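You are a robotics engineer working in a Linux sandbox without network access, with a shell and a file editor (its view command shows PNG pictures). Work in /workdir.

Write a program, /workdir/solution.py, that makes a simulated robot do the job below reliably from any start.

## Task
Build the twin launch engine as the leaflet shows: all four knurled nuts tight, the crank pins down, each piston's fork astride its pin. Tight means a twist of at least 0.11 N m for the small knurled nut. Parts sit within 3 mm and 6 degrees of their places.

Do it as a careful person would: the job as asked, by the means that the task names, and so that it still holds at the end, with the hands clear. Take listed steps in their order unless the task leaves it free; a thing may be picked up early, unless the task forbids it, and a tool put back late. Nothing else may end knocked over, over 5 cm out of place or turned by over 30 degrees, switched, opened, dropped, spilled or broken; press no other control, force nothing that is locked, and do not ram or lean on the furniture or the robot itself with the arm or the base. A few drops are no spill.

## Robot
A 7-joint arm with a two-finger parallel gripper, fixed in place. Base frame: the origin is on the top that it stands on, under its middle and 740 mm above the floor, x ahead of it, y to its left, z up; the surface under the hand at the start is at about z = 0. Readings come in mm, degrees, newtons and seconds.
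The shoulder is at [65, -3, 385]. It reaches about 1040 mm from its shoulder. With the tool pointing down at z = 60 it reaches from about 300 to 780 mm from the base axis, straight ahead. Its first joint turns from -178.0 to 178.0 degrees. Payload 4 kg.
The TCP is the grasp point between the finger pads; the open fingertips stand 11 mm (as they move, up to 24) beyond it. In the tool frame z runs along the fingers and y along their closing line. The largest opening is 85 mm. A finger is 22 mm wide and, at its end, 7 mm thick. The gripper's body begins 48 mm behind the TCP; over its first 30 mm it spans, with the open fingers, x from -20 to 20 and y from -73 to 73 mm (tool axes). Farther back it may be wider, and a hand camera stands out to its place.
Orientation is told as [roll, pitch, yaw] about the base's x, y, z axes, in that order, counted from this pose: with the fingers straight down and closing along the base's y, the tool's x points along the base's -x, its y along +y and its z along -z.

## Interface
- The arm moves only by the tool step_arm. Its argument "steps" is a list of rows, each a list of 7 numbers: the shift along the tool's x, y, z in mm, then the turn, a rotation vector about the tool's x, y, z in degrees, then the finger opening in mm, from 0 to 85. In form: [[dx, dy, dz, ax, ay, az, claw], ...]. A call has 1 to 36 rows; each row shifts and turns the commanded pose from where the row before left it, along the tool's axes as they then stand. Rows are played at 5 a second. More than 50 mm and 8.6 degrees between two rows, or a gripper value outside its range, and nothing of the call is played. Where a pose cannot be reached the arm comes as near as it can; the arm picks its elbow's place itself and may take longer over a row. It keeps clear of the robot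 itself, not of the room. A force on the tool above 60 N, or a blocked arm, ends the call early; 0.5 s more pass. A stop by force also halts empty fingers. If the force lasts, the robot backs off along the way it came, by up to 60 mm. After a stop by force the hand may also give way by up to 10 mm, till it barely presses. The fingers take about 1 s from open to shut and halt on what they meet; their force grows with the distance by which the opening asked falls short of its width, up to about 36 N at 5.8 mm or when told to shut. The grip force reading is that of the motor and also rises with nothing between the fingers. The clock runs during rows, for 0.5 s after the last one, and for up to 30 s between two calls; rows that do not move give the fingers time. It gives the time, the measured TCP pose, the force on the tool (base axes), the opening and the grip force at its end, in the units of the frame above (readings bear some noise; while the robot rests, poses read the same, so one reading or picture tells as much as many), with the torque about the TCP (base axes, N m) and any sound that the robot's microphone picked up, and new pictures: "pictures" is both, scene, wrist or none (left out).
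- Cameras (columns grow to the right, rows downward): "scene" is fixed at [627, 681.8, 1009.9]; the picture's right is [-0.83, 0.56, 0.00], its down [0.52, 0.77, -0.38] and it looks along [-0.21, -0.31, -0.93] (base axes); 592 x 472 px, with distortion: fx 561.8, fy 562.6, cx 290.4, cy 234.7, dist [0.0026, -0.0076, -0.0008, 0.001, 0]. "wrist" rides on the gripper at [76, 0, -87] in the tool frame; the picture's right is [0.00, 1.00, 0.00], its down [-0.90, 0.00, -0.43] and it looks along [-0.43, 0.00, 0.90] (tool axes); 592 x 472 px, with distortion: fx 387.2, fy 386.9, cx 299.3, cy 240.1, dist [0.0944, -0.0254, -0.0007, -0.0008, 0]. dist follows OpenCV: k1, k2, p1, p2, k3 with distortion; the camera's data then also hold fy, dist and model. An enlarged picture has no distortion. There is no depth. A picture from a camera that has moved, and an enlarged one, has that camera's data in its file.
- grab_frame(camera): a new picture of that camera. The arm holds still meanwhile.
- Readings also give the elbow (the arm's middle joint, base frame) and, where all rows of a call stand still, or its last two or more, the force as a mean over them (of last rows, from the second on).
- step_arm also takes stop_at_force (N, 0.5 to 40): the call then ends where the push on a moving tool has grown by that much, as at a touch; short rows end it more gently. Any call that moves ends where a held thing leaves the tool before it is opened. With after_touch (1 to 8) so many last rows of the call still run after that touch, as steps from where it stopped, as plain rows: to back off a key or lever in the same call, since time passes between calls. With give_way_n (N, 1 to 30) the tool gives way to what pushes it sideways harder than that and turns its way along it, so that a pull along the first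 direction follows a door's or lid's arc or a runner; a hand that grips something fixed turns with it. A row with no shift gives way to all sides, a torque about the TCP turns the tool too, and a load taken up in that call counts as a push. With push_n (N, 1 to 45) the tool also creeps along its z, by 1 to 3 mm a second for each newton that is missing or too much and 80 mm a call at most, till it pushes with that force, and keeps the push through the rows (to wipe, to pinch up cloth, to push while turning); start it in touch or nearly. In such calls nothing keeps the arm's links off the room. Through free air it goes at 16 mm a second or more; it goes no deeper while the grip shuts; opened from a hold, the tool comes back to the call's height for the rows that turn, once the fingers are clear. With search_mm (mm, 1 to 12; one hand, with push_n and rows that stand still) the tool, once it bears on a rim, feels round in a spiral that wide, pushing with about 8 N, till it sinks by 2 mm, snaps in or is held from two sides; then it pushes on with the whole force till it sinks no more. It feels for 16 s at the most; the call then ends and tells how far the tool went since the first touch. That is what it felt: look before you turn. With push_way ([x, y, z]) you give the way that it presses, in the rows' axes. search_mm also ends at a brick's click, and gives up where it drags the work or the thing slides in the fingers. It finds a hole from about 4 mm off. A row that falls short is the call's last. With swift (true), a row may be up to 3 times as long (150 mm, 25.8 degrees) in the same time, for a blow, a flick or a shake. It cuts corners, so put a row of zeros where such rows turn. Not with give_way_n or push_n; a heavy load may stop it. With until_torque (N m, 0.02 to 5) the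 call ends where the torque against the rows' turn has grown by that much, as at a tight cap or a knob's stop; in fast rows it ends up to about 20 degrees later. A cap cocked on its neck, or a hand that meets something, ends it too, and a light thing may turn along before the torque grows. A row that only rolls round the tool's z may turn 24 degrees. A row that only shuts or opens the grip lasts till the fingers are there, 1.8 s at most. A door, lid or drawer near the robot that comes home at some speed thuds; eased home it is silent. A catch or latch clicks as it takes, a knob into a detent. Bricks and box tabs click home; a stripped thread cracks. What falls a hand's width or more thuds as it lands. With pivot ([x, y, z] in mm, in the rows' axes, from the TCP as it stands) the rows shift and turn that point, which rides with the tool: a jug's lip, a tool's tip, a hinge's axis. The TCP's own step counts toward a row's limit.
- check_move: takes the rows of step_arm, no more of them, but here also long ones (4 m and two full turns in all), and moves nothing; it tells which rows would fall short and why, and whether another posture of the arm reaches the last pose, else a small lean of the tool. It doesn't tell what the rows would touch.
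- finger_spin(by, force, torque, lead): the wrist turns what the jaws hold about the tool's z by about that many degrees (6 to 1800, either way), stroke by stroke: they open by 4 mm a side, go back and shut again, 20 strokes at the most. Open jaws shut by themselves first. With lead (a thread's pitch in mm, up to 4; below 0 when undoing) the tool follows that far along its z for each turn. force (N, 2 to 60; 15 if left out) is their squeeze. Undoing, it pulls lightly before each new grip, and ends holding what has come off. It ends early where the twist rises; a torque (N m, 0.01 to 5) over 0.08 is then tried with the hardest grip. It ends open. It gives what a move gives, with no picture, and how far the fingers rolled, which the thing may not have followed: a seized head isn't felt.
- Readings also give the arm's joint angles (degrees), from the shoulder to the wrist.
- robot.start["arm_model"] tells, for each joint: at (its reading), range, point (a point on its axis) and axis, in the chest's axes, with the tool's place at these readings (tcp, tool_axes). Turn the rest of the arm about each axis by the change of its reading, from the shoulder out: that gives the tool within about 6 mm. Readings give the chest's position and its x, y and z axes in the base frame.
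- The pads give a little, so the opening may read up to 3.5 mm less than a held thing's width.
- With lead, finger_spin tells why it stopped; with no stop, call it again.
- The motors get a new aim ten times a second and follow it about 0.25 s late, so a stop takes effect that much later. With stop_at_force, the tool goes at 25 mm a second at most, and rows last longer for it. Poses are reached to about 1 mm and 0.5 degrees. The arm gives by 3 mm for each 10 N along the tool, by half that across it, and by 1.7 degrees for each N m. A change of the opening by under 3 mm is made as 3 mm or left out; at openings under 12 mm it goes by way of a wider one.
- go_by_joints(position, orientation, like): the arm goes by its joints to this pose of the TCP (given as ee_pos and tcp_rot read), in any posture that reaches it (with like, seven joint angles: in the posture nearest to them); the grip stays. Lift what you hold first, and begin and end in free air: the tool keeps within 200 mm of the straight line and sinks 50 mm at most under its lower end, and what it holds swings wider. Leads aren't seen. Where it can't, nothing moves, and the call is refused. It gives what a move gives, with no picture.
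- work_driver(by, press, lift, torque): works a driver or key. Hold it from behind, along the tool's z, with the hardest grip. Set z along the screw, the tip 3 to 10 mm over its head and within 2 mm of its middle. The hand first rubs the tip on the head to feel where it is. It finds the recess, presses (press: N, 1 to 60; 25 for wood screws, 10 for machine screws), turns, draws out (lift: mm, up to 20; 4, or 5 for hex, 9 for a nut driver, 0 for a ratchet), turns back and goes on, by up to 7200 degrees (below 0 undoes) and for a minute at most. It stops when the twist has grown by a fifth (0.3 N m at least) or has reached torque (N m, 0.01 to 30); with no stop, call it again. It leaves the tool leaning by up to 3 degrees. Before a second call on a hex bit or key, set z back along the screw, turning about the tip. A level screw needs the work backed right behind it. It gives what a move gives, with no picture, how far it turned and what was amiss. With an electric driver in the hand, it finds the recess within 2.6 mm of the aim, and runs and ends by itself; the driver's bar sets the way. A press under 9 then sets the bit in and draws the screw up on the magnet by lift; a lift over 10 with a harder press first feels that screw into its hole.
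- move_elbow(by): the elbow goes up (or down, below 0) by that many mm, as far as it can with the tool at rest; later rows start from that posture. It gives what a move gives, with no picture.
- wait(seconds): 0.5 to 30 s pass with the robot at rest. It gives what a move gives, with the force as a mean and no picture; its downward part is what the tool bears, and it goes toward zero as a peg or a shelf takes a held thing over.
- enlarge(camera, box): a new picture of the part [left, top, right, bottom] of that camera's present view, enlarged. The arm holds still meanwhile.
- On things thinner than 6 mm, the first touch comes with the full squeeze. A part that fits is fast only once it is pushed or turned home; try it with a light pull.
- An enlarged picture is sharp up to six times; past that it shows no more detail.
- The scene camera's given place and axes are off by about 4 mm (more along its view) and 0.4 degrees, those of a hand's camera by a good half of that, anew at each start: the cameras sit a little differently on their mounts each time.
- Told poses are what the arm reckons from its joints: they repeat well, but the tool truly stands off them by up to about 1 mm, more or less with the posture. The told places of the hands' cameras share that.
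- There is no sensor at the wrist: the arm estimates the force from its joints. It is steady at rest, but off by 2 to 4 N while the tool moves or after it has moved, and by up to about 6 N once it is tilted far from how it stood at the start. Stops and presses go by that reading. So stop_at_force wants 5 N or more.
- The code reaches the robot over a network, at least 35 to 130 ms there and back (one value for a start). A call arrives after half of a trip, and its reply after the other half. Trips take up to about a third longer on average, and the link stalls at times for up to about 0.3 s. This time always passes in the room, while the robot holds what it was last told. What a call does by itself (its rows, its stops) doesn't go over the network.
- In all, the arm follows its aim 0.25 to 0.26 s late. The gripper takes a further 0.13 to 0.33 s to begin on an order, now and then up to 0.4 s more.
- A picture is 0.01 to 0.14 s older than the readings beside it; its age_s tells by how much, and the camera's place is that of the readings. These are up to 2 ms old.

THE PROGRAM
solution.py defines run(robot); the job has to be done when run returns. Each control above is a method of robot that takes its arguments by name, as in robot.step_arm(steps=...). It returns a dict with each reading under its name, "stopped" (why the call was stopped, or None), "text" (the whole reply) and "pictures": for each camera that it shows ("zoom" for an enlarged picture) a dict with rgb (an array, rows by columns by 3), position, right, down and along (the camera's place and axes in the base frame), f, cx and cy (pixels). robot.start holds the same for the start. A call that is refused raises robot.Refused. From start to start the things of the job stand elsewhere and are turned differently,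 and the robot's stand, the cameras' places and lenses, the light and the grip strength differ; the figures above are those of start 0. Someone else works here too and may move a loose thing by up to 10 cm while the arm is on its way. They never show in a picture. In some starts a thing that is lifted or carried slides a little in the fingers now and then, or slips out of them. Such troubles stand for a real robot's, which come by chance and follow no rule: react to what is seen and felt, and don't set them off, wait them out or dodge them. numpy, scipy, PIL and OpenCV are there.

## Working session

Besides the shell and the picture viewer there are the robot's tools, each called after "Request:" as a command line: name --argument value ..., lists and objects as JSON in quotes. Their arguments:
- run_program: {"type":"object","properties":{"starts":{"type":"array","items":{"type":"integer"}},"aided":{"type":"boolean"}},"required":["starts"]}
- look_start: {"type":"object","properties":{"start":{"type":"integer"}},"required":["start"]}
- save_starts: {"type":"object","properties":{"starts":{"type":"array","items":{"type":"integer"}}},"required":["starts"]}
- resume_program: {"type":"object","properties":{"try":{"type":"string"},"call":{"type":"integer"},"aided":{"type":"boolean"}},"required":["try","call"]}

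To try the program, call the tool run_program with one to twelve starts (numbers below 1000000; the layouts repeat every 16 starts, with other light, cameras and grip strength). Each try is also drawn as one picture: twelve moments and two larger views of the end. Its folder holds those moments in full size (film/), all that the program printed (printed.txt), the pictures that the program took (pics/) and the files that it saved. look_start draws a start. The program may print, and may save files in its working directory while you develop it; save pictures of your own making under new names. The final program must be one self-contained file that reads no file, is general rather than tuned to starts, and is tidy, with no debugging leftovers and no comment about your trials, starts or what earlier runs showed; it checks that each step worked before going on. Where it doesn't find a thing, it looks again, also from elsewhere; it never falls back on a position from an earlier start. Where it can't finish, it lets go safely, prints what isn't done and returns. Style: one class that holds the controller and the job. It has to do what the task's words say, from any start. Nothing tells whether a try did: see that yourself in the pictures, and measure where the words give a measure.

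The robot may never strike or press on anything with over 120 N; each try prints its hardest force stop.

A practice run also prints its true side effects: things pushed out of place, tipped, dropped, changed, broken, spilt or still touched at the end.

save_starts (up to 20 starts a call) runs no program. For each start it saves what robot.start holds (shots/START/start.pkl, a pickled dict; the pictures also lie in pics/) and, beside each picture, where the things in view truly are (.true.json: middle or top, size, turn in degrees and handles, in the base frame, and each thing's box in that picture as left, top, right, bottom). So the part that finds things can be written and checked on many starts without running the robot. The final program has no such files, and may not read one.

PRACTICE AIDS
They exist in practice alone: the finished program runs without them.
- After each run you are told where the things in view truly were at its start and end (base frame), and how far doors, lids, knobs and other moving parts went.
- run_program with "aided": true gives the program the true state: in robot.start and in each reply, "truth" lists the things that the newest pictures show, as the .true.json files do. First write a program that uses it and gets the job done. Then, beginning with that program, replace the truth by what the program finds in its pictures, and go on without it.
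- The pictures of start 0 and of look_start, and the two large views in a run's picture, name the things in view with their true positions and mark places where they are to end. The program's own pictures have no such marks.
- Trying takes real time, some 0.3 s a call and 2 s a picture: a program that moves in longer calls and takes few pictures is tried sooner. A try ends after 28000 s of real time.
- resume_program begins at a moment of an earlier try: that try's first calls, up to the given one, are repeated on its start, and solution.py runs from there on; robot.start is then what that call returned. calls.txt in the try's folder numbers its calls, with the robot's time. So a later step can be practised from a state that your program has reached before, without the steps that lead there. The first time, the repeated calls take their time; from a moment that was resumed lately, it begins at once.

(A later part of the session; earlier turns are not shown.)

```bash
cd /workdir; cat src/35_search.py src/50_arm.py
```

```text
# ---------------------------------------------------------------- searching

CELL = 2.0
AREA = np.arange(-600, 601, CELL), np.arange(-222, 351, CELL)


def colours_at(view, points):
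    """The picture's colours at points in space, and which of the points are in it."""
    pixels = project(view, points)
    at = np.clip(np.round(pixels), 0, view.size - 1).astype(int)
    return view.rgb[at[..., 1], at[..., 0]].astype(np.float32) + 4, inside(view, pixels)


def find_leaflet(views, kit):
    """The leaflet's pose: the one with paper just inside its border and the green mat outside."""
    borders = [carry(LEAFLET_SLOPE, np.vstack([grid(spread(200, 25), [-gap], [0]),
                                               grid([-213 - gap, 213 + gap], np.arange(10, 200, 20), [0])]))
               for gap in (8, -8)]
    best = np.array([0, 220, 0])
    for reach, step in (((180, 90, 36), (9, 6, 2)), ((10, 8, 3), (2, 2, 0.5))):
        trials = best + grid(*[np.arange(-r, r + 0.1, s) for r, s in zip(reach, step)])
        axes = Rotation.from_euler("z", trials[:, 2:], degrees=True).as_matrix().transpose(0, 2, 1)
        outer, inner = (carry(kit, border @ axes + trials[:, None] * (1, 1, 0)) for border in borders)
        score = 0
        for view in views:
            (outside, shown), (paper, also) = colours_at(view, outer), colours_at(view, inner)
            contrast = np.log(paper / outside)
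            greener = np.minimum(contrast[..., 0] - contrast[..., 1], contrast[..., 0] / 2)
            score += (np.clip(greener / 0.1, -1, 1) * (shown & also)).sum(1)
        best = trials[score >= score.max() - 1].mean(0)
    return kit @ shift(*best[:2], 0) @ turn(Z, best[2])


def wood_colour(views, kit):
    points = carry(kit, grid(np.arange(-350, 351, 10), np.arange(-180, -60, 10), [BOARD_TOP]))
    return np.median(np.vstack([colours[shown] for colours, shown in (colours_at(v, points) for v in views)]), 0)


def tints(colours, wood):
    """How much yellower and how much redder than the board's wood the colours are."""
    red, green, blue = np.moveaxis(np.log(colours / wood), -1, 0)
    return green - blue, red - green


def colour_match(views, shape, pose, blockers, wood):
    """How well the pictures bear out the colours of a shape at a pose, from 0 to 1."""
    looks = {"brass": lambda yellow, red: np.minimum(yellow / 0.25, 3 - red / 0.2),
             "red": lambda yellow, red: red / 0.4,
             "stave": lambda yellow, red: red / 0.2,
             "steel": lambda yellow, red: np.minimum(2 - yellow / 0.2, 3 - np.abs(red) / 0.15)}
    agreed = {colour: [] for colour in looks}
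    for view in views:
        points = carry(pose, shape.skin)
        colours, shown = colours_at(view, points)
        shown &= ~hidden(shape, shape.skin, within(pose, view.pose[:3, 3])) & ~blocked(view, points, blockers)
        for colour, look in looks.items():
            agreed[colour] += list(np.clip(look(*tints(colours[shown & (shape.colours == colour)], wood)), 0, 1))
    return min([np.mean(values) for values in agreed.values() if len(values) > 12], default=0.5)


def loose_edges(view, things):
    """The picture's strong edges that belong to none of the known things, and where these hide it."""
    edges = np.uint8(length(view.tensor) > max(0.5, 5 * view.noise) ** 2)
    cover = np.zeros_like(edges)
    for thing in [*things, *view.blockers]:
        scale = min(pixels_per_mm(view, carry(thing.pose, thing.shape.middle)), view.f / view.pose[2, 3] * 1.3)
        solids = thing.shape.solids
        if thing.kind in ("board", "bed"):
            solids = [solid for solid in solids if solid.colour == "label"]
            for pixel in project(view, seen_edges(view, thing.shape, thing.pose, ())[0]).astype(int):
                cv2.circle(edges, pixel, int(2.5 * scale + 1), 0, -1)
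        for solid in solids:
            points = carry(thing.pose, solid_edges(solid, solid.half[:2].max() / 3)[0])
            points = points[within(view.pose, points)[:, 2] > 10]
            if len(points):
                hull = cv2.convexHull(np.clip(project(view, points), -9000, 9000).astype(np.int32))
                margin = 8 if thing.kind in ("hand", "leaflet", "stand") else 2.2
                cv2.polylines(cover, [hull], True, 1, int(2 * margin * scale) + 1)
                cv2.fillConvexPoly(cover, hull, 1)
    return edges * (1 - cover), cover


def chart(views, things, kit, wood):
    """Maps of the work area: unexplained edges that all views show, what none shows, and the cloth."""
    cells = carry(kit, grid(*AREA, [18]))
    least, total, yellow, seen = np.ones(len(cells)), *np.zeros((3, len(cells)))
    for view in views:
        pixels = project(view, cells)
        shown = np.flatnonzero(inside(view, pixels))
        if len(shown):
            edges, cover = loose_edges(view, things)
            column, row = pixels[shown].astype(int).T
            blur = 3.5 * pixels_per_mm(view, cells[shown].mean(0))
            density, covered = (cv2.GaussianBlur(np.float32(layer), (0, 0), blur)[row, column]
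                                for layer in (edges, cover))
            shown, density = shown[covered < 0.4], density[covered < 0.4] * blur / 8
            least[shown] = np.minimum(least[shown], density)
            total[shown] += density
            yellow[shown] += tints(colours_at(view, cells[shown] - 12 * Z)[0], wood)[0]
            seen[shown] += 1
    least, total, yellow, seen = (layer.reshape(len(AREA[0]), -1) for layer in (least, total, yellow, seen))
    busy = np.sqrt(least * total / np.maximum(seen, 1))
    labels, _ = ndimage.label(ndimage.binary_opening(yellow > 0.3 * seen, np.ones((7, 7))))
    cloth = (labels > 0) & (np.bincount(labels.ravel())[labels] * CELL ** 2 > 5000)
    busy[ndimage.binary_dilation(ndimage.binary_fill_holes(cloth), iterations=3)] = 0
    return Record(busy=busy - ndimage.grey_opening(busy, (int(220 / CELL), 1)), unseen=seen == 0, cloth=cloth)


def cell_of(points):
    return tuple(np.clip(np.round((points[..., k] - AREA[k][0]) / CELL), 0, len(AREA[k]) - 1).astype(int)
                 for k in (0, 1))


def spots_in(busy):
    """The places, in the kit's frame, where the map shows something."""
    smooth = ndimage.gaussian_filter(busy, 2.5)
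    cells, spots = grid(*AREA, [0]), np.zeros((0, 3))
    for number in sorted(np.flatnonzero(smooth > 0.075), key=lambda n: -smooth.flat[n]):
        if (length(spots - cells[number]) > 21).all():
            spots = np.vstack([spots, cells[number]])
    return spots


@lru_cache(None)
def attitudes(kind, odd):
    """How a part may lie, plainly or also oddly: poses with its middle over the origin and its foot at 0."""
    part, shape = PARTS[kind], SHAPES[kind]
    lengthwise = frame((0, 0, 0), np.roll(np.eye(3), -part.axis, 0)) if part.axis != 1 else turn(Z, -90)
    poses = []
    for pitch, roll in itertools.product(*part.lies_oddly) if odd else part.lies:
        span = 180 if part.ends_alike and pitch == 0 and roll % 180 == 0 else 360
        reach = shape.radius * (np.cos(np.radians(pitch)) if part.round else 1)
        for yaw in np.linspace(0, span, int(np.radians(span) * reach / 4.5) + 1, endpoint=False):
            pose = turn(Z, yaw) @ turn(Y, -pitch) @ turn(X, roll) @ lengthwise @ shift(*-shape.middle)
            poses.append(shift(0, 0, -carry(pose, shape.edges)[:, 2].min()) @ pose)
    return np.array(poses)


def best_views(views, point, things, count):
    """The views that show a place, the most unlike ones first."""
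    around = point + grid([-12, 12], [-12, 12], [0])
    rated = [(view, (inside(view, project(view, around), 12) & ~blocked(view, around, things)).mean())
             for view in views if inside(view, project(view, point))]
    chosen = []
    while rated and len(chosen) < count:
        ways = [unit(view.pose[:3, 3] - point) for view in chosen]
        worth = [share * min([length(unit(view.pose[:3, 3] - point) - way) + 0.05 for way in ways] + [0.5])
                 for view, share in rated]
        chosen.append(rated.pop(int(np.argmax(worth)))[0])
    return chosen


def likely_poses(views, kind, spot, area, things, kit, odd):
    """The poses of a part near a spot that a quick look favours, each with its rough score."""
    shape, poses = SHAPES[kind], attitudes(kind, odd)
    cells = grid(*[np.arange(-21, 22, 3.0 if shape.radius > 20 else 2.0)] * 2, [0])
    cells = cells[length(cells) < 22]
    marks = shape.middle + 0.8 * (shape.edges[np.argsort(shape.edges[:, PARTS[kind].axis], kind="stable")]
                                  - shape.middle)[np.linspace(0, len(shape.edges) - 1, 14).astype(int)]
    marks = marks @ poses[:, :3, :3].transpose(0, 2, 1) + poses[:, None, :3, 3]
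    rows = len(AREA[1])
    at = np.round(marks[..., :2] / CELL).astype(int) @ (rows, 1) + np.dot((rows, 1), cell_of(spot + cells))[:, None, None]
    filled = np.minimum(area.busy / 0.06, 1).astype(np.float32)
    fits = ((filled.take(at, mode="clip").mean(2) > 0.45)
            & (np.maximum(filled, area.unseen).take(at, mode="clip").mean(2) > 0.82))
    if not fits.any():
        return []
    around = carry(kit, spot + cells[::7])
    ground = [height_under(things, around).min(), height_under(things, around).max()]
    levels = np.linspace(*ground, 1 + int((ground[1] - ground[0] + 3) / (6 if odd else 12)))
    offsets = np.vstack([cells[fits.any(1)] + level * Z for level in levels]) @ kit[:3, :3].T
    poses = kit @ shift(*spot) @ poses[fits.any(0)]
    scores = sweep(best_views(views, carry(kit, spot + 20 * Z), things, 3), shape, poses, offsets, 1.6, 50)
    return list(zip(np.sort(scores.max(1))[::-1], best_of(scores, poses, offsets, 3)))


def height_under(things, points):
    """The height of the board, bed or mat at the points."""
    heights = np.zeros(len(points))
    for thing in things:
        for solid in thing.shape.solids[:2] if thing.kind in ("board", "bed") else ():
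            local = within(thing.pose @ solid.pose, points)
            over = (np.abs(local[:, :2]) < solid.half[:2]).all(1)
            heights[over] = np.maximum(heights[over], solid.pose[2, 3] + solid.half[2])
    return heights


def judge(views, shape, pose, things, wood, prior, reaches):
    """A fit, with its worth by edges and colours."""
    found = fit(views, shape, pose, things, prior, reaches)
    found.colour = colour_match(views, shape, found.pose, things, wood)
    found.worth = found.score * min(1.0, 0.45 + found.colour)
    return found


class EngineBuilder:
    """The controller and the job."""

    def __init__(self, robot):
        self.robot = robot
        self.take_in(robot.start)
        self.aim = self.tool
        self.claw = FULL_OPENING
        self.mount = np.eye(4)
        self.kit = self.wood = self.held = self.grasp = None
        self.things = [self.new_thing("stand", np.eye(4))]

    @staticmethod
    def new_thing(kind, pose, shape=None):
        return Record(kind=kind, shape=shape or SHAPES[kind], pose=pose, seat=None, failures=0)

    def others(self, thing):
        return [other for other in self.things if other is not thing and other is not self.held]

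    def loose(self, kind=None):
        return [t for t in self.things if t.kind in PARTS and t.seat is None and kind in (None, t.kind)]

    def fitted(self, kind):
        return [t for t in self.things if t.kind == kind and (t.seat or kind == "bed")]

    # ------------------------------------------------------------ the arm

    def take_in(self, reply):
        self.reply = reply
        axes = Rotation.from_euler("xyz", reply["tcp_rot"], degrees=True).as_matrix()
        self.tool = frame(reply["ee_pos"], axes) @ FINGERS_DOWN
        self.joints = np.array(reply["joint angles"], float)
        self.opening = float(reply["opening"])

    def call(self, control, **arguments):
        self.take_in(getattr(self.robot, control)(**arguments))
        return self.reply

    def rows_to(self, start, goal, stride):
        """Rows of step_arm for a straight move, stride mm at most in each."""
        way, swing = goal[:3, 3] - start[:3, 3], turn_vector(start[:3, :3].T @ goal[:3, :3])
        count = int(max(1, np.ceil(length(way) / stride), np.ceil(length(swing) / min(8, 1 + stride / 3))))
        return [[*map(float, way / count @ (start @ turn(swing, k / count))[:3, :3]),
                 *map(float, swing / count), float(self.claw)] for k in range(count)]

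    def move(self, goal, stride=20, **options):
        """Moves the tool straight to a pose. Tells whether it got there without a stop."""
        rows = self.rows_to(self.aim, goal, stride)
        for first in range(0, len(rows), 36):
            reply = self.call("step_arm", steps=rows[first:first + 36], **options)
            if reply["stopped"] or "out of reach" in reply["text"]:
                self.aim = self.tool
                return False
        self.aim = goal
        return True

    def set_claw(self, opening):
        self.claw = float(np.clip(opening, 0, FULL_OPENING))
        self.call("step_arm", steps=[[0, 0, 0, 0, 0, 0, self.claw]] * 3)

    def hand(self, tool):
        return self.new_thing("hand", tool, hand_shape(round(self.opening)))

    # ------------------------------------------------------------ room to move

    def room(self, points, skip=None, most=40.0):
        """Each point's distance from the mat and the known things."""
        result = np.minimum(points[:, 2], most)
        low, high = points.min(0) - most, points.max(0) + most
        for thing in self.others(skip):
            middle = carry(thing.pose, thing.shape.middle)
            if length(np.clip(middle, low, high) - middle) < thing.shape.radius:
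                local = within(thing.pose, points)
                near = np.flatnonzero(solid_distance(thing.shape.bounds, local) < result)
                if len(near):
                    result[near] = np.minimum(result[near], distance(thing.shape, local[near]))
        return result

    def hand_room(self, tool, opening, skip=None):
        shape = hand_shape(round(opening))
        return (self.room(carry(tool, shape.probes), skip, 20.0) - shape.room).min()

    def arm_room(self, joints):
        elbow, wrist, tool = arm_links(joints)
        spine = np.vstack([np.linspace(elbow, wrist, 8), np.linspace(wrist, carry(tool, -230 * Z), 3)])
        return self.room(spine, most=80.0).min() - 50

    def posture(self, tool):
        """The cost and the joint angles of the handiest posture for a pose, or None."""
        return next((found for found in postures(tool) if self.arm_room(found[1]) > 5), None)

    def load_points(self):
        """Points on the hand and on what it holds, in the tool's frame."""
        points = hand_shape(round(self.opening)).probes[::3]
        return np.vstack([points, carry(self.grasp, self.held.shape.points[::4])]) if self.held else points

    def line_is_clear(self, start, goal):
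        """Whether a straight move keeps clear, or at least comes no nearer to things than its ends."""
        points, way = self.load_points(), goal[:3, 3] - start[:3, 3]
        rooms = [self.room(carry(start, points) + share * way, most=8.0).min()
                 for share in np.linspace(0, 1, 2 + int(length(way) / 15))]
        return min(rooms) > min(5, rooms[0] - 0.5, rooms[-1] - 0.5)

    def swing_is_clear(self, start, first, last):
        """Whether hand, load and arm keep well clear on a joint move from a tool pose."""
        points, origin = self.load_points(), arm_links(first)[2][:3, 3]
        floor = 95 if length(arm_links(last)[2][:3, 3] - origin) > 90 else 30
        for share in np.linspace(0, 1, 4 + int(np.abs(last - first).max() / 5)):
            joints = first + share * (last - first)
            placed = carry(arm_links(joints)[2], points) + (start[:3, 3] - origin) * (1 - share)
            if placed[:, 2].min() < floor or self.room(placed, most=16.0).min() < 15 or self.arm_room(joints) < 0:
                return False
        return True

    def swing(self, goal, joints):
        angles = Rotation.from_matrix((goal @ FINGERS_DOWN)[:3, :3]).as_euler("xyz", degrees=True)
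        try:
            reply = self.call("go_by_joints", position=goal[:3, 3].tolist(), orientation=angles.tolist(),
                              like=joints.tolist())
        except self.robot.Refused:
            return False
        self.aim = self.tool if reply["stopped"] else goal
        return not reply["stopped"]

    def raised(self, tool, height):
        """The pose lifted to a height, and drawn in or out as far as the arm needs for that."""
        if tool[2, 3] > height - 5:
            return tool
        inward = unit((SHOULDER - tool[:3, 3]) * (1, 1, 0))
        for drawn in (0, 30, -30, 60, -60, 100, 150):
            lifted = shift(*(drawn * inward + (height - tool[2, 3]) * Z)) @ tool
            if postures(lifted) and self.line_is_clear(tool, lifted):
                return lifted
        return tool

    def travel(self, goal):
        """Takes the tool to a pose in free air: up as far as needed, across, and down."""
        final = self.posture(goal)
        for height in (0, 120, 150, 180, 210, 250, 290, 340, 400, 480) if final else ():
            up, over = self.raised(self.aim, height), self.raised(goal, height)
            first, last = (min((q for _, q in postures(tool)), key=lambda q: length(q - near), default=near)
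                           for tool, near in ((up, self.joints), (over, final[1])))
            if self.swing_is_clear(up, self.joints if up is self.aim else first, last):
                if up is not self.aim and not self.move(up):
                    return False
                if self.swing(over, last):
                    return over is goal or self.move(goal)
                if self.reply["stopped"]:
                    return False
        return False

    # ------------------------------------------------------------ looking

    def snap(self, points=None, camera="wrist"):
        """An enlarged picture that holds the points, or the camera's whole view."""
        lens = self.robot.start["pictures"][camera]
        size = np.array(lens["rgb"].shape[1::-1])
        low, high = np.zeros(2), size
        if points is not None:
            eye = Record(pose=self.tool @ CAMERA @ self.mount, f=lens["f"], centre=np.array([lens["cx"], lens["cy"]]))
            pixels = np.clip(project(eye, points), 0, size)
            half = size / 2 * np.clip(((np.ptp(pixels, axis=0) + 16) / size).max(), 1 / 6, 1)
            middle = np.clip((pixels.min(0) + pixels.max(0)) / 2, half, size - half)
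            low, high = middle - half, middle + half
        picture = self.robot.enlarge(camera=camera, box=[int(edge) for edge in (*low, *high)])["pictures"]["zoom"]
        if camera != "wrist":
            return make_view(picture)
        view = make_view(picture, self.mount)
        view.tool = view.told @ inverse(CAMERA)
        view.blockers = [self.hand(view.tool)]
        return view

    def snap_thing(self, thing, margin=5.0):
        """A picture of a thing, taken once the arm has come to rest."""
        self.call("wait", seconds=0.5)
        points = carry(thing.pose, thing.shape.edges)
        return self.snap(np.vstack([points + margin * side * way for side in BOTH for way in (X, Y)]))

    def eye_poses(self, eye, target, yaws=range(0, 360, 30)):
        """Tool poses, with their costs, that have the camera at a place and the target in its clear view."""
        outward = unit((eye - SHOULDER) * (1, 1, 0))
        for lean, yaw in itertools.product((0, 15, -15, 30, 45), yaws):
            axes = turn(np.cross(outward, Z), lean) @ turn(Z, yaw) @ FINGERS_DOWN @ CAMERA
            right, down, along = within(axes, target - eye)
            if along > 0 and abs(right) < 0.3 * along and -0.3 * along < down < 0.15 * along:
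                tool = shift(*eye) @ axes @ inverse(CAMERA)
                yield abs(lean) / 40 + np.hypot(right, down) / along, tool

    def go_to_best(self, options):
        """Travels to the handiest of some tool poses, each given with a cost of its own."""
        rated = []
        for cost, tool in sorted(options, key=lambda option: option[0]):
            reached = self.posture(tool)
            if reached and self.hand_room(tool, self.opening) > 12:
                rated.append((cost + reached[0] + np.abs(reached[1] - self.joints).max() / 300, tool))
            if len(rated) > 12:
                break
        return any(self.travel(tool) for _, tool in sorted(rated, key=lambda option: option[0])[:3])

    def look_from(self, eye, target, yaws=range(0, 360, 30)):
        return self.go_to_best(self.eye_poses(eye, target, yaws))

    def look_at(self, points, far, earlier=(), skip=None):
        """Brings the camera to where it sees the points well, and from a side unlike the earlier views'."""
        target, options = points.mean(0), []
        points = points[::1 + len(points) // 40]
        for slant, heading, extra in itertools.product((22, 38, 8), range(0, 360, 30), (0, 70)):
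            way = carry(turn(Z, heading) @ turn(Y, slant), Z)
            eye = target + (far + extra) * way
            unseen = blocked(Record(pose=shift(*eye), blockers=[]), points, self.others(skip)).mean()
            like = sum(max(0, 1 - angle_between(way, unit(view.pose[:3, 3] - target)) / 45) for view in earlier)
            options += [(cost + 5 * unseen + 5 * like + extra / 100 + abs(slant - 25) / 40, tool)
                        for cost, tool in self.eye_poses(eye, target, [heading + 180, heading + 90, heading - 90, heading])]
        return self.go_to_best(options)
```

```bash
cd /workdir; cat src/60_find.py src/70_job.py
```

```text
    # ------------------------------------------------------------ finding the kit

    def spot_kit(self, view):
        """The kit's rough pose if this picture shows it."""
        whole = make_shape(SHAPES["bed"].solids[:5] + SHAPES["board"].solids + SHAPES["rests"].solids, 3.0)
        offsets = grid(*[np.arange(-48, 49, 4)] * 2, [0])
        found = []
        for middle in red_patches(view, 40)[:3]:
            poses = [shift(*middle[:2], 0) @ turn(Z, yaw) for yaw in range(0, 360, 2)]
            for pose in best_of(sweep([view], whole, poses, offsets, 4, 250), poses, offsets, 3):
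                found.append(fit([view], whole, pose, prior=leeway((20, 20, 1), (0.02, 0.02, 5)), reaches=(8, 5, 3)))
        best = max(found, key=lambda result: result.score, default=None)
        return best.pose if best and best.score > 0.33 else None

    def find_kit(self):
        """Finds the engine bed, and calibrates the hand camera on it."""
        self.move(self.raised(self.aim, 400))
        scene = self.snap(camera="scene")
        pose = self.spot_kit(scene)
        for heading in (15, 50, -20, 80, -50):
            place = turn(Z, heading)
            if pose is None and self.look_from(carry(place, [420, 0, 560]), carry(place, [520, 0, 0])):
                pose = self.spot_kit(self.snap())
        if pose is None:
            raise RuntimeError("the engine bed was not found")
        self.place_kit(pose, [scene])
        bed, views, target = SHAPES["bed"], [], carry(pose, 50 * Z)
        for yaw, height in zip(np.arange(0, 360, 60), (225, 340) * 3):
            if self.look_from(target + carry(turn(Z, yaw), [-0.4 * height, 0, height]), target, [yaw]):
                views.append(self.snap_thing(self.things[1]))
        level = leeway((10, 10, 0.01), (0.01, 0.01, 2))
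        rough = max((fit(views, bed, shift(x, y, -pose[2, 3]) @ pose, prior=level, reaches=(6, 5))
                     for x, y in grid([-7, 0, 7], [-7, 0, 7])), key=lambda result: result.score)
        found = calibrate(views, bed, rough.pose)
        log("kit", found.score, found.pose[:3, 3], found.mount[:3, 3], turn_vector(found.mount[:3, :3]))
        if found.score < 0.3:
            raise RuntimeError("the engine bed could not be measured")
        self.mount = found.mount
        self.place_kit(found.pose, [scene, self.snap(camera="scene")])

    def place_kit(self, pose, views):
        """Enters the kit, with its tall parts in their holders till they have been looked for."""
        self.kit = pose
        self.things[1:] = [self.new_thing(kind, pose) for kind in ("bed", "board", "rests")]
        self.things.append(self.new_thing("leaflet", find_leaflet(views, pose)))
        self.things += [self.new_thing(kind, pose @ shift(*at)) for kind, at in STOWED]

    # ------------------------------------------------------------ finding the parts

    def overview(self):
        """Pictures that show every place of the work area from at least two sides."""
        views, stations = [], np.arange(-380, 381, 190)
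        for side, stations in ((70, stations), (-130, stations[::-1])):
            for station in stations:
                target = carry(self.kit, [station, -10, 0])
                wanted = carry(self.kit, [station, side, 450])
                inward = unit((SHOULDER - wanted) * (1, 1, 0))
                if any(self.look_from(wanted + drawn * inward, target) for drawn in (0, 50, -50, 100, 160)):
                    views += [self.snap(carry(self.kit, grid([station - 115, station + 115], across, [0, 40])))
                              for across in ([-240, 0], [-10, 230])]
        return views

    def views_around(self, place, half=140):
        """Pictures of the surroundings of a place from three sides."""
        views = []
        for _ in range(3):
            if self.look_at(place * (1, 1, 0) + grid([-40, 40], [-40, 40], [20]), 2.8 * half, views):
                views += [self.snap(place * (1, 1, 0) + grid([-8 * a, half * a], [-8 * b, half * b], [0, 40]))
                          for a in BOTH for b in BOTH]
        return views

    def missing(self):
        counts = {kind: part.count - sum(t.kind == kind for t in self.things) for kind, part in PARTS.items()}
        return {kind: count for kind, count in counts.items() if count > 0}

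    def forget(self, thing):
        self.things = [other for other in self.things if other is not thing]

    def roll_call(self, views):
        """Forgets the loose parts that are no longer where the pictures should show them."""
        for thing in self.loose():
            shown = best_views(views, carry(thing.pose, thing.shape.middle), self.others(thing), 3)
            if shown and thing is not self.held:
                found = judge(shown, thing.shape, thing.pose, self.others(thing), self.wood, leeway(1.5, 2), (2.5, 1))
                if found.extent > 4 * thing.shape.radius and (found.worth < 0.17 or found.colour < 0.2):
                    log("gone", thing.kind, found.score, found.colour, found.extent)
                    self.forget(thing)

    def search(self, views):
        """Looks for the missing parts in the pictures, the large ones first."""
        self.roll_call(views)
        area = chart(views, self.things, self.kit, self.wood)
        if area.cloth.sum() > 3000 and not any(thing.kind == "cloth" for thing in self.things):
            low, high = np.percentile(grid(*AREA)[area.cloth.ravel()], (6, 94), axis=0)
            folds = make_shape([box("cloth", (low[0], high[0]), (low[1], high[1]), (0, 20))], 8.0)
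            self.things.append(self.new_thing("cloth", self.kit, folds))
        for kind, count in self.missing().items():
            for found in self.candidates(views, area, kind, spots_in(area.busy), count):
                log("found", kind, within(self.kit, found.middle), lean_of(kind, found.pose), found.rough, found.score, found.colour)
                self.things.append(self.new_thing(kind, found.pose))
                taken = np.zeros_like(area.unseen)
                taken[cell_of(within(self.kit, carry(found.pose, SHAPES[kind].points)))] = True
                taken = ndimage.binary_dilation(taken, iterations=3)
                area.busy[taken], area.unseen[taken] = 0, True

    def candidates(self, views, area, kind, spots, count):
        """The best few poses at which the pictures show a kind of part."""
        shape, results, chosen = SHAPES[kind], [], []
        known = [thing for thing in self.others(None) if thing.kind != "cloth"]
        for odd in (False, True):
            guesses = [g for spot in spots for g in likely_poses(views, kind, spot, area, known, self.kit, odd)]
            tried = []
            for rough, pose in sorted(guesses, key=lambda guess: -guess[0]):
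                middle = carry(pose, shape.middle)
                if rough > 0.42 and len(tried) < 4 * count + 8 and sum(length(middle - m) < 10 for m in tried) < 2:
                    tried.append(middle)
                    found = judge(best_views(views, middle, known, 4), shape, pose, known, self.wood,
                                  leeway(4, 10), (3, 1.5, 0.8))
                    found.rough, found.middle = rough, carry(found.pose, shape.middle)
                    if self.room(carry(found.pose, shape.skin[::3]) + 2 * Z, most=5.0).mean() > 1.5:
                        results.append(found)
            chosen = []
            for found in sorted(results, key=lambda result: -result.worth * result.rough):
                apart = all(distance(shape, within(other.pose, carry(found.pose, shape.skin))).min() > -2.5
                            for other in chosen)
                if apart and found.worth * found.rough > 0.125 and found.colour > 0.25:
                    chosen.append(found)
            if sum(found.worth * found.rough > 0.18 for found in chosen) >= count:
                break
        return chosen[:count]

    def survey(self):
        views = self.overview()
        if self.wood is None:
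            self.wood = wood_colour(views, self.kit)
        self.search(views)

    def look_for_missing(self, place):
        """Searches around a place, then everywhere, while a part is unaccounted for."""
        self.set_claw(FULL_OPENING)
        self.search(self.views_around(place))
        if self.missing():
            self.survey()

    def measure(self, thing, views, reaches=COARSE):
        """The best fit of a loose part near its known pose, also turned over or tilted."""
        shape, part, others = thing.shape, PARTS[thing.kind], self.others(thing)
        middle = carry(thing.pose, shape.middle)
        turns = [np.eye(4)]
        if thing.kind == "crank":
            turns += [turn(thing.pose[:3, 0], roll) for roll in (-40, 40, 180)]
        elif shape.radius < 40:
            turns += [turn(way, 18 * side) for way in (X, Y) for side in BOTH]
            if thing.kind != "nut":
                turns.append(turn(thing.pose[:3, 1], 180))
        starts = [shift(*middle) @ turned @ shift(*-middle) @ thing.pose for turned in turns]
        fits = [judge(views, shape, start, others, self.wood, leeway(4, 12), reaches) for start in starts]
        log("  measure", [round(f.worth, 2) for f in fits])
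        return max(fits, key=lambda found: found.worth)

    def inspect(self, thing):
        """Takes a close look at a loose part from two sides. Gives the views, or none if it is gone."""
        views, points = [], carry(thing.pose, thing.shape.points)
        for _ in range(2):
            if self.look_at(points, 165 + thing.shape.radius, views, thing):
                if not views:
                    self.roll_call([self.snap(points.mean(0) + grid([-80, 80], [-80, 80], [0]))])
                views.append(self.snap_thing(thing, 9))
        found = self.measure(thing, views)
        log("inspect", thing.kind, len(views), within(self.kit, found.pose[:3, 3]), lean_of(thing.kind, found.pose), found.score, found.colour, misfit(thing.kind, found.pose, thing.pose))
        self.forget(thing)
        if found.worth < 0.2:
            return []
        thing.pose = found.pose
        self.things.append(thing)
        return views

    # ------------------------------------------------------------ planning grips

    def standoff(self, thing, tool):
        """How far the tool backs off along itself till its fingertips are clear of a part."""
        return fingertip(20) + 12 - within(tool, carry(thing.pose, thing.shape.edges))[:, 2].min()

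    def rate_pick(self, thing, tool, width):
        """The cost and the opening for taking a part at a tool pose, or None."""
        closed = hand_shape(round(width))
        least = self.hand_room(tool, width, thing)
        if least < 0.6 or distance(thing.shape, within(thing.pose, carry(tool, closed.probes))).min() < -0.9:
            return None
        reached = self.posture(tool)
        back = self.standoff(thing, tool)
        if not reached or not postures(tool @ shift(0, 0, -back)) or not postures(shift(0, 0, 25) @ tool):
            return None
        options = []
        for spare in (12, 7, 4):
            opening = min(width + spare, FULL_OPENING)
            room = least
            for step in np.linspace(0, back, 2 + int(back / 12)):
                if room > 0.5:
                    room = min(room, self.hand_room(tool @ shift(0, 0, -step), opening))
            if room > 0.5:
                options.append((reached[0] + 2.5 / room, opening))
                if room > min(least, spare / 2) - 1:
                    break
        return min(options, default=None)

    def fitting(self, seat, grasp, width):
        """The cost and the part's pose for the handiest way to fit what is so held, or None."""
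        kind, options = seat.kind, []
        back = -self.kit[:3, :3] @ seat.way * (seat.entry + 12)
        poses = self.kit @ seat.pose @ PARTS[kind].alike
        tools = poses @ inverse(grasp)
        tilts = np.degrees(np.arccos(np.clip(-tools[:, 2, 2], -1, 1)))
        if kind == "nut" and (tilts.min() > 5 or np.hypot(*grasp[:2, 3]) > 1.2):
            return None
        for number in np.flatnonzero(tilts < min(tilts.min() + 5, 95)):
            tool = tools[number]
            reached = self.posture(tool)
            if reached and postures(shift(*back) @ tool):
                room = self.hand_room(tool, min(width + 6, FULL_OPENING), self.held or self.planned)
                for clear in (shift(*back / 2) @ tool, shift(*back) @ tool, tool @ shift(0, 0, -20)):
                    if room > 0.5:
                        room = min(room, self.hand_room(clear, width + 3, self.held or self.planned))
                if room > 0.5:
                    wrist = abs(reached[1][6]) / (60 if kind == "nut" else 400)
                    options.append((reached[0] + tilts[number] / 45 + 1.5 / room + wrist, poses[number]))
        return min(options, key=lambda option: option[0], default=None)

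    def restings(self, kind, grasp, width):
        """Ways to set down what is so held: costs, and tool poses over the origin of a level top."""
        hand, options = hand_shape(round(min(width + 6, FULL_OPENING))), []
        level = turn_vector(Rotation.align_vectors([Z], [grasp[:3, :3] @ PARTS[kind].up])[0].as_matrix())
        for tool in [FINGERS_DOWN @ turn(Y, tilt) for tilt in range(-65, 66, 5)]:
            points = carry(tool @ grasp, SHAPES[kind].edges)
            tool = shift(*-points.mean(0)[:2], -points[:, 2].min()) @ tool
            drop = max(0, 1.2 - (carry(tool, hand.probes)[:, 2] - hand.room).min())
            lean = lean_of(kind, tool @ grasp)
            options += [(cost + 1.5 * abs(lean - wanted) / spare + drop / 2 + angle_between(tool[:3, 2], -Z) / 60,
                         shift(0, 0, drop) @ tool)
                        for wanted, spare, cost in PARTS[kind].rests if abs(lean - wanted) <= spare and drop < 4]
        return sorted(options, key=lambda option: option[0])

    def plan(self, thing, seat):
        """The best grip on a part: one that can fit it, or else one that can set it down more handily."""
        part, self.planned = PARTS[thing.kind], thing
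        tools = thing.pose @ part.alike[:, None] @ np.array([grip.pose for grip in part.grips])
        tilts = np.degrees(np.arccos(np.clip(-tools[..., 2, 2], -1, 1)))
        spans = length(tools[..., :3, 3] - HAND * tools[..., :3, 2] - SHOULDER)
        priors = tilts / 45 + 3 * np.abs(tools[..., 2, 1]) + [grip.cost for grip in part.grips]
        priors[(tilts > 68) | (spans > UPPER_ARM + FOREARM - 4)] = np.inf
        for direct in (True, False):
            sequels, best = {}, None
            for alike, number in zip(*np.unravel_index(np.argsort(priors, axis=None), priors.shape)):
                prior, grip, tool = priors[alike, number], part.grips[number], tools[alike, number]
                if prior > (best.cost - best.least if best else 20):
                    break
                if number not in sequels:
                    grasp = inverse(grip.pose)
                    sequels[number] = (self.fitting(seat, grasp, grip.width) if direct else
                                       next(iter(self.restings(thing.kind, grasp, grip.width)), None))
                rated = sequels[number] and self.rate_pick(thing, tool, grip.width)
                if rated and (best is None or prior + rated[0] + sequels[number][0] < best.cost):
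                    best = Record(cost=prior + rated[0] + sequels[number][0], tool=tool, width=grip.width,
                                  opening=rated[1], direct=direct, least=1.0 + min(sequels[number][0], 1.5 + 3 * (not direct)))
            if best:
                return best
        return None

    # ------------------------------------------------------------ taking and letting go

    def pick(self, thing, plan, views):
        """Takes a part and lifts it. Tells whether it is in the hand."""
        grip = inverse(thing.pose) @ plan.tool
        back = shift(0, 0, -self.standoff(thing, plan.tool))
        self.set_claw(plan.opening)
        if not self.travel(plan.tool @ back):
            return False
        view = self.snap_thing(thing, 6)
        seen = judge([view], thing.shape, thing.pose, self.others(thing), self.wood, leeway(1, 2), FINE)
        log("  pre", seen.score, seen.colour, seen.pose[:3, 3] - thing.pose[:3, 3])
        if seen.worth < 0.17 or length(seen.pose[:3, 3] - thing.pose[:3, 3]) > 3:
            return False
        goal = thing.pose @ grip @ inverse(view.tool) @ self.tool
        if not self.move(goal, 5, stop_at_force=12):
            log("  blocked", self.reply["text"][:200])
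            self.move(goal @ back)
            return False
        self.set_claw(plan.width - 9)
        self.width = plan.width
        log("  closed", self.opening, plan.width, self.reply["finger_force"])
        if not self.grip_holds():
            self.set_claw(plan.opening)
            self.move(goal @ back)
            return False
        self.held, self.grasp = thing, inverse(grip)
        self.move(shift(0, 0, 30) @ self.aim, 4, stop_at_force=25)
        return self.look_in_hand() is not None

    def grip_holds(self):
        return -4.5 < self.opening - self.width < 3

    def look_in_hand(self):
        """Measures how the held part sits in the fingers. Gives the view, or None if it is not to be seen."""
        thing = self.held
        thing.pose = self.tool @ self.grasp
        view = self.snap_thing(thing)
        pads = leeway((3, 0.3, 3), (0.6, 8, 0.6), view.tool[:3, :3])
        found = judge([view], thing.shape, view.tool @ self.grasp, self.others(thing), self.wood, pads, COARSE)
        grasp = inverse(view.tool) @ found.pose
        log("  hand", self.opening, found.score, found.colour, grasp[:3, 3] - self.grasp[:3, 3], turn_vector(grasp[:3, :3] @ self.grasp[:3, :3].T))
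        if not self.grip_holds() or found.worth < 0.15:
            return None
        self.grasp = grasp
        return view

    def let_go(self):
        """Opens the fingers and backs away from the part."""
        thing, self.held = self.held, None
        thing.pose = self.tool @ self.grasp
        spare = next((s for s in (14, 10) if self.hand_room(self.tool, min(self.width + s, FULL_OPENING), thing) > 1), 6)
        self.set_claw(self.width + spare)
        self.move(self.aim @ shift(0, 0, -self.standoff(thing, self.aim)), 8)

    def parking(self):
        """A tool pose for setting the held part down on a free piece of the board, or None."""
        thing, radius = self.held, self.held.shape.radius
        places = carry(self.kit, grid(np.arange(-340, 341, 15), np.arange(-160, 91, 15), [BOARD_TOP]))
        edge = -solid_distance(box("", 370, (-190, 120), 500), within(self.kit, places))
        free = np.minimum(np.minimum(self.room(places + 5 * Z, self.things[2], 120.0), self.side_room(places)), edge)
        costs = (60 / np.maximum(free - 0.8 * radius, 1) + np.abs(length(places[:, :2] - SHOULDER[:2]) - 480) / 150
                 + length(places - self.tool[:3, 3]) / 600)
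        options = []
        for place in np.argsort(costs)[:40:3]:
            for (cost, resting), yaw in itertools.product(self.restings(thing.kind, self.grasp, self.width)[:3], range(0, 360, 30)):
                options.append((costs[place] + cost, shift(*places[place]) @ turn(Z, yaw) @ resting))
        rated = []
        for cost, tool in sorted(options, key=lambda option: option[0]):
            reached = self.posture(tool)
            if (reached and self.room(carry(tool @ self.grasp, thing.shape.points) + 4 * Z).min() > 3
                    and min(self.hand_room(tool @ shift(0, 0, -back), min(self.width + 8, FULL_OPENING)) for back in (0, 20, 40)) > 0.5):
                rated.append((cost + reached[0], tool))
            if len(rated) > 12:
                break
        return min(rated, key=lambda option: option[0], default=(0, None))[1]

    def side_room(self, places):
        """How far places on the board are from the things on it."""
        rooms = [distance(t.shape, within(t.pose, places + height * Z)) for t in self.others(self.things[2])
                 for height in (5, 40)]
        return np.min(rooms, 0)

    def set_down(self):
        """Puts the held part on a free piece of the board."""
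        tool = self.parking()
        log("  park", tool is not None and within(self.kit, tool[:3, 3]), tool is not None and lean_of(self.held.kind, tool @ self.grasp))
        if tool is None or not self.travel(shift(0, 0, 25) @ tool):
            return False
        before = self.grasp
        if self.look_in_hand() is None:
            return False
        low = min(carry(tool @ self.grasp, self.held.shape.edges)[:, 2]) - min(carry(tool @ before, self.held.shape.edges)[:, 2])
        self.move(shift(0, 0, 4 - low) @ tool, 6, stop_at_force=8)
        self.move(shift(0, 0, -low) @ tool, 1, stop_at_force=6)
        self.let_go()
        return True

    # ------------------------------------------------------------ fitting

    def guide_offset(self, seat):
        """How the engine's parts that guide a part to its seat stand off their known places."""
        guides = [thing for kind in seat.guides for thing in self.fitted(kind)]
        solids = [Record(**{**vars(solid), "pose": inverse(self.kit) @ thing.pose @ solid.pose})
                  for thing in guides for solid in thing.shape.solids + thing.shape.holes]
        mouth = self.kit @ shift(*seat.pose[:3, 3])
        view = self.snap(carry(mouth, grid([-55, 55], [-45, 45], [-25, 0])))
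        others = [thing for thing in self.things if not any(thing is guide for guide in guides)]
        found = fit([view], make_shape(solids, 1.3), self.kit, others, leeway((0.7, 0.7, 0.1), 0.01))
        log("  guide", found.score, found.extent, within(self.kit, found.pose[:3, 3]))
        return found.pose[:3, 3] - self.kit[:3, 3] if found.score > 0.25 else np.zeros(3)

    def line_up(self, seat, pose):
        """The tool pose that puts the held part on its seat, going by what the camera sees of both."""
        view = self.look_in_hand()
        if view is None:
            return None
        self.held.pose = view.tool @ self.grasp
        pose = shift(*self.guide_offset(seat)) @ pose
        if PARTS[seat.kind].round:
            pose = nearest_alike(seat.kind, pose, self.held.pose)
        elif seat.kind == "crank":
            _, y, z = self.held.pose[:3, 2] @ pose[:3, :3]
            pose = pose @ turn(X, np.degrees(np.arctan2(-y, z)))
        return pose @ inverse(self.held.pose) @ self.tool

    def insert(self, seat):
        """Brings the held part to its seat and lets go of it there. Tells whether it went home."""
        chosen = self.fitting(seat, self.grasp, self.width)
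        way = self.kit[:3, :3] @ seat.way
        if chosen is None or not self.travel(shift(*-way * (seat.entry + 12)) @ chosen[1] @ inverse(self.grasp)):
            return False
        for _ in range(2):
            goal = self.line_up(seat, chosen[1])
            if goal is None or not self.move(shift(*-way * (seat.entry + 3)) @ goal, 4):
                return False
        if seat.entry > 12:
            self.move(shift(*-way * (seat.entry - 4)) @ goal, 1.2, stop_at_force=7)
            log("  entered", within(goal, self.tool[:3, 3]), self.reply["ft_force"], self.reply["stopped"])
        if not self.reply["stopped"] and seat.entry > 12:
            self.move(shift(*-way * 4) @ goal, 2.5, stop_at_force=7)
        if not self.reply["stopped"]:
            self.move(shift(*way * 3) @ goal, 1, stop_at_force=7)
        short = (goal[:3, 3] - self.tool[:3, 3]) @ way
        log("  home", seat.kind, short, within(goal, self.tool[:3, 3]), self.reply["ft_force"], self.reply["stopped"])
        self.aim = self.tool
        return self.finish(seat, goal, short)

    def finish(self, seat, goal, short):
        thing = self.held
        self.let_go()
        view = self.snap_thing(thing)
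        found = judge([view], thing.shape, thing.pose, self.others(thing), self.wood, leeway(2, 3), COARSE)
        log("  sits", found.score, found.colour, within(self.kit, found.pose[:3, 3]) - seat.pose[:3, 3], misfit(seat.kind, found.pose, self.kit @ seat.pose))
        thing.seat = seat
        thing.pose = self.kit @ seat.pose if seat.kind != "crank" else found.pose
        return True

    def install(self, seat):
        """One attempt at a step of the leaflet."""
        thing = min(self.loose(seat.kind), key=lambda t: (t.failures, length(t.pose[:3, 3] - self.kit[:3, 3])))
        self.set_claw(FULL_OPENING)
        views = self.inspect(thing)
        if not views:
            return False
        plan = self.plan(thing, seat)
        log("plan", plan and (plan.cost, plan.direct, plan.width, plan.opening, angle_between(plan.tool[:3, 2], -Z)))
        if plan is None or not self.pick(thing, plan, views):
            return False
        if not plan.direct:
            self.set_down()
            return False
        return self.insert(seat)

    def build(self):
        self.find_kit()
        self.survey()
        for seat in SEATS:
            for attempt in range(3):
                if self.install(seat):
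                    break


def run(robot):
    EngineBuilder(robot).build()
```

Request:
run_program --starts '[1]'

```text
start 1: the program ran to its end; ended at 151 s after 95 calls; force stops 0; side effects: none; picture: runs/010_start1/film.png
truly, at the start (base frame, mm): bright twin crank middle [560.0, 326.0, 30.0], turned 90.0 degrees; brass bearing keep middle [532.0, 8.0, 18.0], turned -175.0 degrees; brass bearing keep middle [495.0, 60.0, 18.0], turned 90.0 degrees; maroon disc wheel middle [606.0, 416.0, 48.0], turned -162.0 degrees; turned pillar middle [513.0, 122.0, 61.0], turned 90.0 degrees; turned pillar middle [463.0, 122.0, 61.0], turned 90.0 degrees; turned pillar middle [513.0, 169.0, 61.0], turned 90.0 degrees; turned pillar middle [463.0, 169.0, 61.0], turned 90.0 degrees; maroon cylinder platform middle [363.0, 63.0, 24.0], turned 90.0 degrees; lagged cylinder middle [555.0, 568.0, 38.0], turned 90.0 degrees; fork-ended piston middle [370.0, 520.0, 87.0], turned 90.0 degrees; brass gland head middle [450.0, 534.0, 23.0], turned 71.0 degrees; lagged cylinder middle [364.0, 658.0, 38.0], turned -149.0 degrees; fork-ended piston middle [370.0, 610.0, 87.0], turned 90.0 degrees; brass gland head middle [533.0, 707.0, 13.0], turned 56.0 degrees; small knurled nut middle [590.0, 208.0, 18.0], turned 87.0 degrees
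truly, at the end (base frame, mm): bright twin crank middle [420.0, 338.0, 62.0], turned 90.0 degrees; brass bearing keep middle [532.0, 8.0, 18.0], turned -175.0 degrees; brass bearing keep middle [495.0, 60.0, 18.0], turned 90.0 degrees; maroon disc wheel middle [606.0, 416.0, 48.0], turned -162.0 degrees; turned pillar middle [513.0, 122.0, 61.0], turned 90.0 degrees; turned pillar middle [463.0, 122.0, 61.0], turned 90.0 degrees; turned pillar middle [513.0, 169.0, 61.0], turned 90.0 degrees; turned pillar middle [463.0, 169.0, 61.0], turned 90.0 degrees; maroon cylinder platform middle [363.0, 63.0, 24.0], turned 90.0 degrees; lagged cylinder middle [555.0, 568.0, 38.0], turned 90.0 degrees; fork-ended piston middle [370.0, 520.0, 87.0], turned 90.0 degrees; brass gland head middle [450.0, 534.0, 23.0], turned 71.0 degrees; lagged cylinder middle [364.0, 658.0, 38.0], turned -149.0 degrees; fork-ended piston middle [370.0, 610.0, 87.0], turned 90.0 degrees; brass gland head middle [533.0, 707.0, 13.0], turned 56.0 degrees; small knurled nut middle [590.0, 208.0, 18.0], turned 87.0 degrees
```

```bash
cd /workdir; ls runs/010_start1 runs/010_start1/pics | head -100; cat runs/010_start1/log.txt; cat runs/010_start1/printed.txt; tail -30 runs/010_start1/calls.txt | cut -c1-200
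```

```text
runs/010_start1:
calls.txt
film
film.png
log.txt
pics
printed.txt
solution.py
state_0051.pkl
state_0087.pkl

runs/010_start1/pics:
000_scene.json
000_scene.png
000_wrist.json
000_wrist.png
002_zoom.json
002_zoom.png
006_zoom.json
006_zoom.png
010_zoom.json
010_zoom.png
014_zoom.json
014_zoom.png
018_zoom.json
018_zoom.png
021_zoom.json
021_zoom.png
025_zoom.json
025_zoom.png
026_zoom.json
026_zoom.png
029_zoom.json
029_zoom.png
030_zoom.json
030_zoom.png
032_zoom.json
032_zoom.png
033_zoom.json
033_zoom.png
035_zoom.json
035_zoom.png
036_zoom.json
036_zoom.png
039_zoom.json
039_zoom.png
040_zoom.json
040_zoom.png
043_zoom.json
043_zoom.png
044_zoom.json
044_zoom.png
046_zoom.json
046_zoom.png
047_zoom.json
047_zoom.png
050_zoom.json
050_zoom.png
051_zoom.json
051_zoom.png
053_zoom.json
053_zoom.png
054_zoom.json
054_zoom.png
056_zoom.json
056_zoom.png
057_zoom.json
057_zoom.png
060_zoom.json
060_zoom.png
061_zoom.json
061_zoom.png
065_zoom.json
065_zoom.png
067_zoom.json
067_zoom.png
071_zoom.json
071_zoom.png
077_zoom.json
077_zoom.png
083_zoom.json
083_zoom.png
089_zoom.json
089_zoom.png
090_zoom.json
090_zoom.png
093_zoom.json
093_zoom.png
094_zoom.json
094_zoom.png
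103_zoom.json
103_zoom.png
107_zoom.json
107_zoom.png
109_zoom.json
109_zoom.png
113_zoom.json
113_zoom.png
20|17 kit 0.46 [420.8 325.4 -0.14] [0.21 0.47 -2.11] [0.02 -0.15 -0.09]
51|39 found crank [0.58 -140.1 30.3] 90.13 0.63 0.42 0.80
51|41 found wheel [91.7 -186.6 47.7] 89.94 0.71 0.43 0.47
51|43 found cylinder [242.8 -135.1 37.0] 0.45 0.80 0.43 0.83
51|43 found cylinder [242.9 -135.0 36.8] 0.43 0.80 0.42 0.79
51|47 found keep [-317.0 -112.0 19.30] 1.29 0.73 0.54 0.77
51|47 found keep [-317.0 -112.0 19.30] 1.30 0.71 0.54 0.77
51|48 found head [382.1 -113.3 12.70] 17.43 0.81 0.51 0.89
51|48 found head [382.1 -113.3 12.70] 17.43 0.81 0.51 0.89
51|50 found nut [-323.1 -16.83 18.08] 0.47 0.84 0.53 0.70
51|50 found nut [-384.0 -145.2 5.68] 4.07 0.80 0.58 0.50
51|50 found nut [-116.9 -170.2 17.94] 1.65 0.85 0.51 0.68
51|50 found nut [-215.9 -129.0 18.28] 1.23 0.76 0.47 0.77
51|50 == seat crank
59|58   measure (0.48 0.48 0.48 0.24)
59|58 inspect crank 2 [-12.28 -139.8 34.0] 90.00 0.48 0.86 (0.45 0.52)
59|58 plan (1.13 True 19.80 31.80 0.78)
64|60   pre 0.47 0.91 [0.08 -0.46 0.73]
66|62   closed 20.20 19.80 23.00
69|64   hand 20.20 0.53 0.97 [0.40 0.23 -0.35] [0.17 -0.21 0.06]
74|67   hand 20.20 0.57 0.80 [0.04 0.00 -0.01] [0.25 0.05 -0.04]
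75|67   guide 0.54 814.25 [-0.20 0.61 0.17]
78|68   hand 20.20 0.58 0.78 [0.01 0.00 -0.01] [0.04 0.03 -0.01]
79|69   guide 0.51 809.74 [-0.30 0.30 0.14]
81|70   entered [0.34 0.60 -19.28] (0.70 -0.20 -0.40) None
83|72    ! step_arm stopped in row 7: the force on the tool changed by as much as was asked; the commanded pose now lies on the row's line, as far along as the tool got ()
83|72   home crank 1.08 [-0.20 0.04 -1.08] (-1.20 0.00 -0.40) stopped in row 7: the force on the tool changed by as much as was asked; the commanded pose now lies on the row's line, as far along as the tool got
87|75   sits 0.55 0.69 [-0.19 0.28 0.81] (0.86 2.12)
87|75 == seat keep
95|80   measure (0.64 0.64 0.64 0.64 0.64 0.59)
95|80 inspect keep 2 [-317.5 -111.3 19.30] 0.59 0.64 0.98 (1.78 0.75)
95|90 plan None
66 117.3 s step_arm
67 119.5 s step_arm
68 120.5 s wait
69 120.6 s enlarge
70 122.3 s step_arm
71 124.2 s go_by_joints
72 125.2 s step_arm
73 126.2 s wait
74 126.3 s enlarge
75 126.5 s enlarge
76 127.8 s step_arm
77 128.8 s wait
78 128.9 s enlarge
79 129.1 s enlarge
80 130.0 s step_arm
81 131.8 s step_arm
82 133.7 s step_arm
83 135.7 s step_arm
84 137.3 s step_arm
85 138.7 s step_arm
86 139.7 s wait
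87 139.8 s enlarge
88 142.1 s step_arm
89 145.3 s go_by_joints
90 145.4 s enlarge
91 146.6 s wait
92 146.6 s enlarge
93 150.1 s go_by_joints
94 151.2 s wait
95 151.3 s enlarge
```

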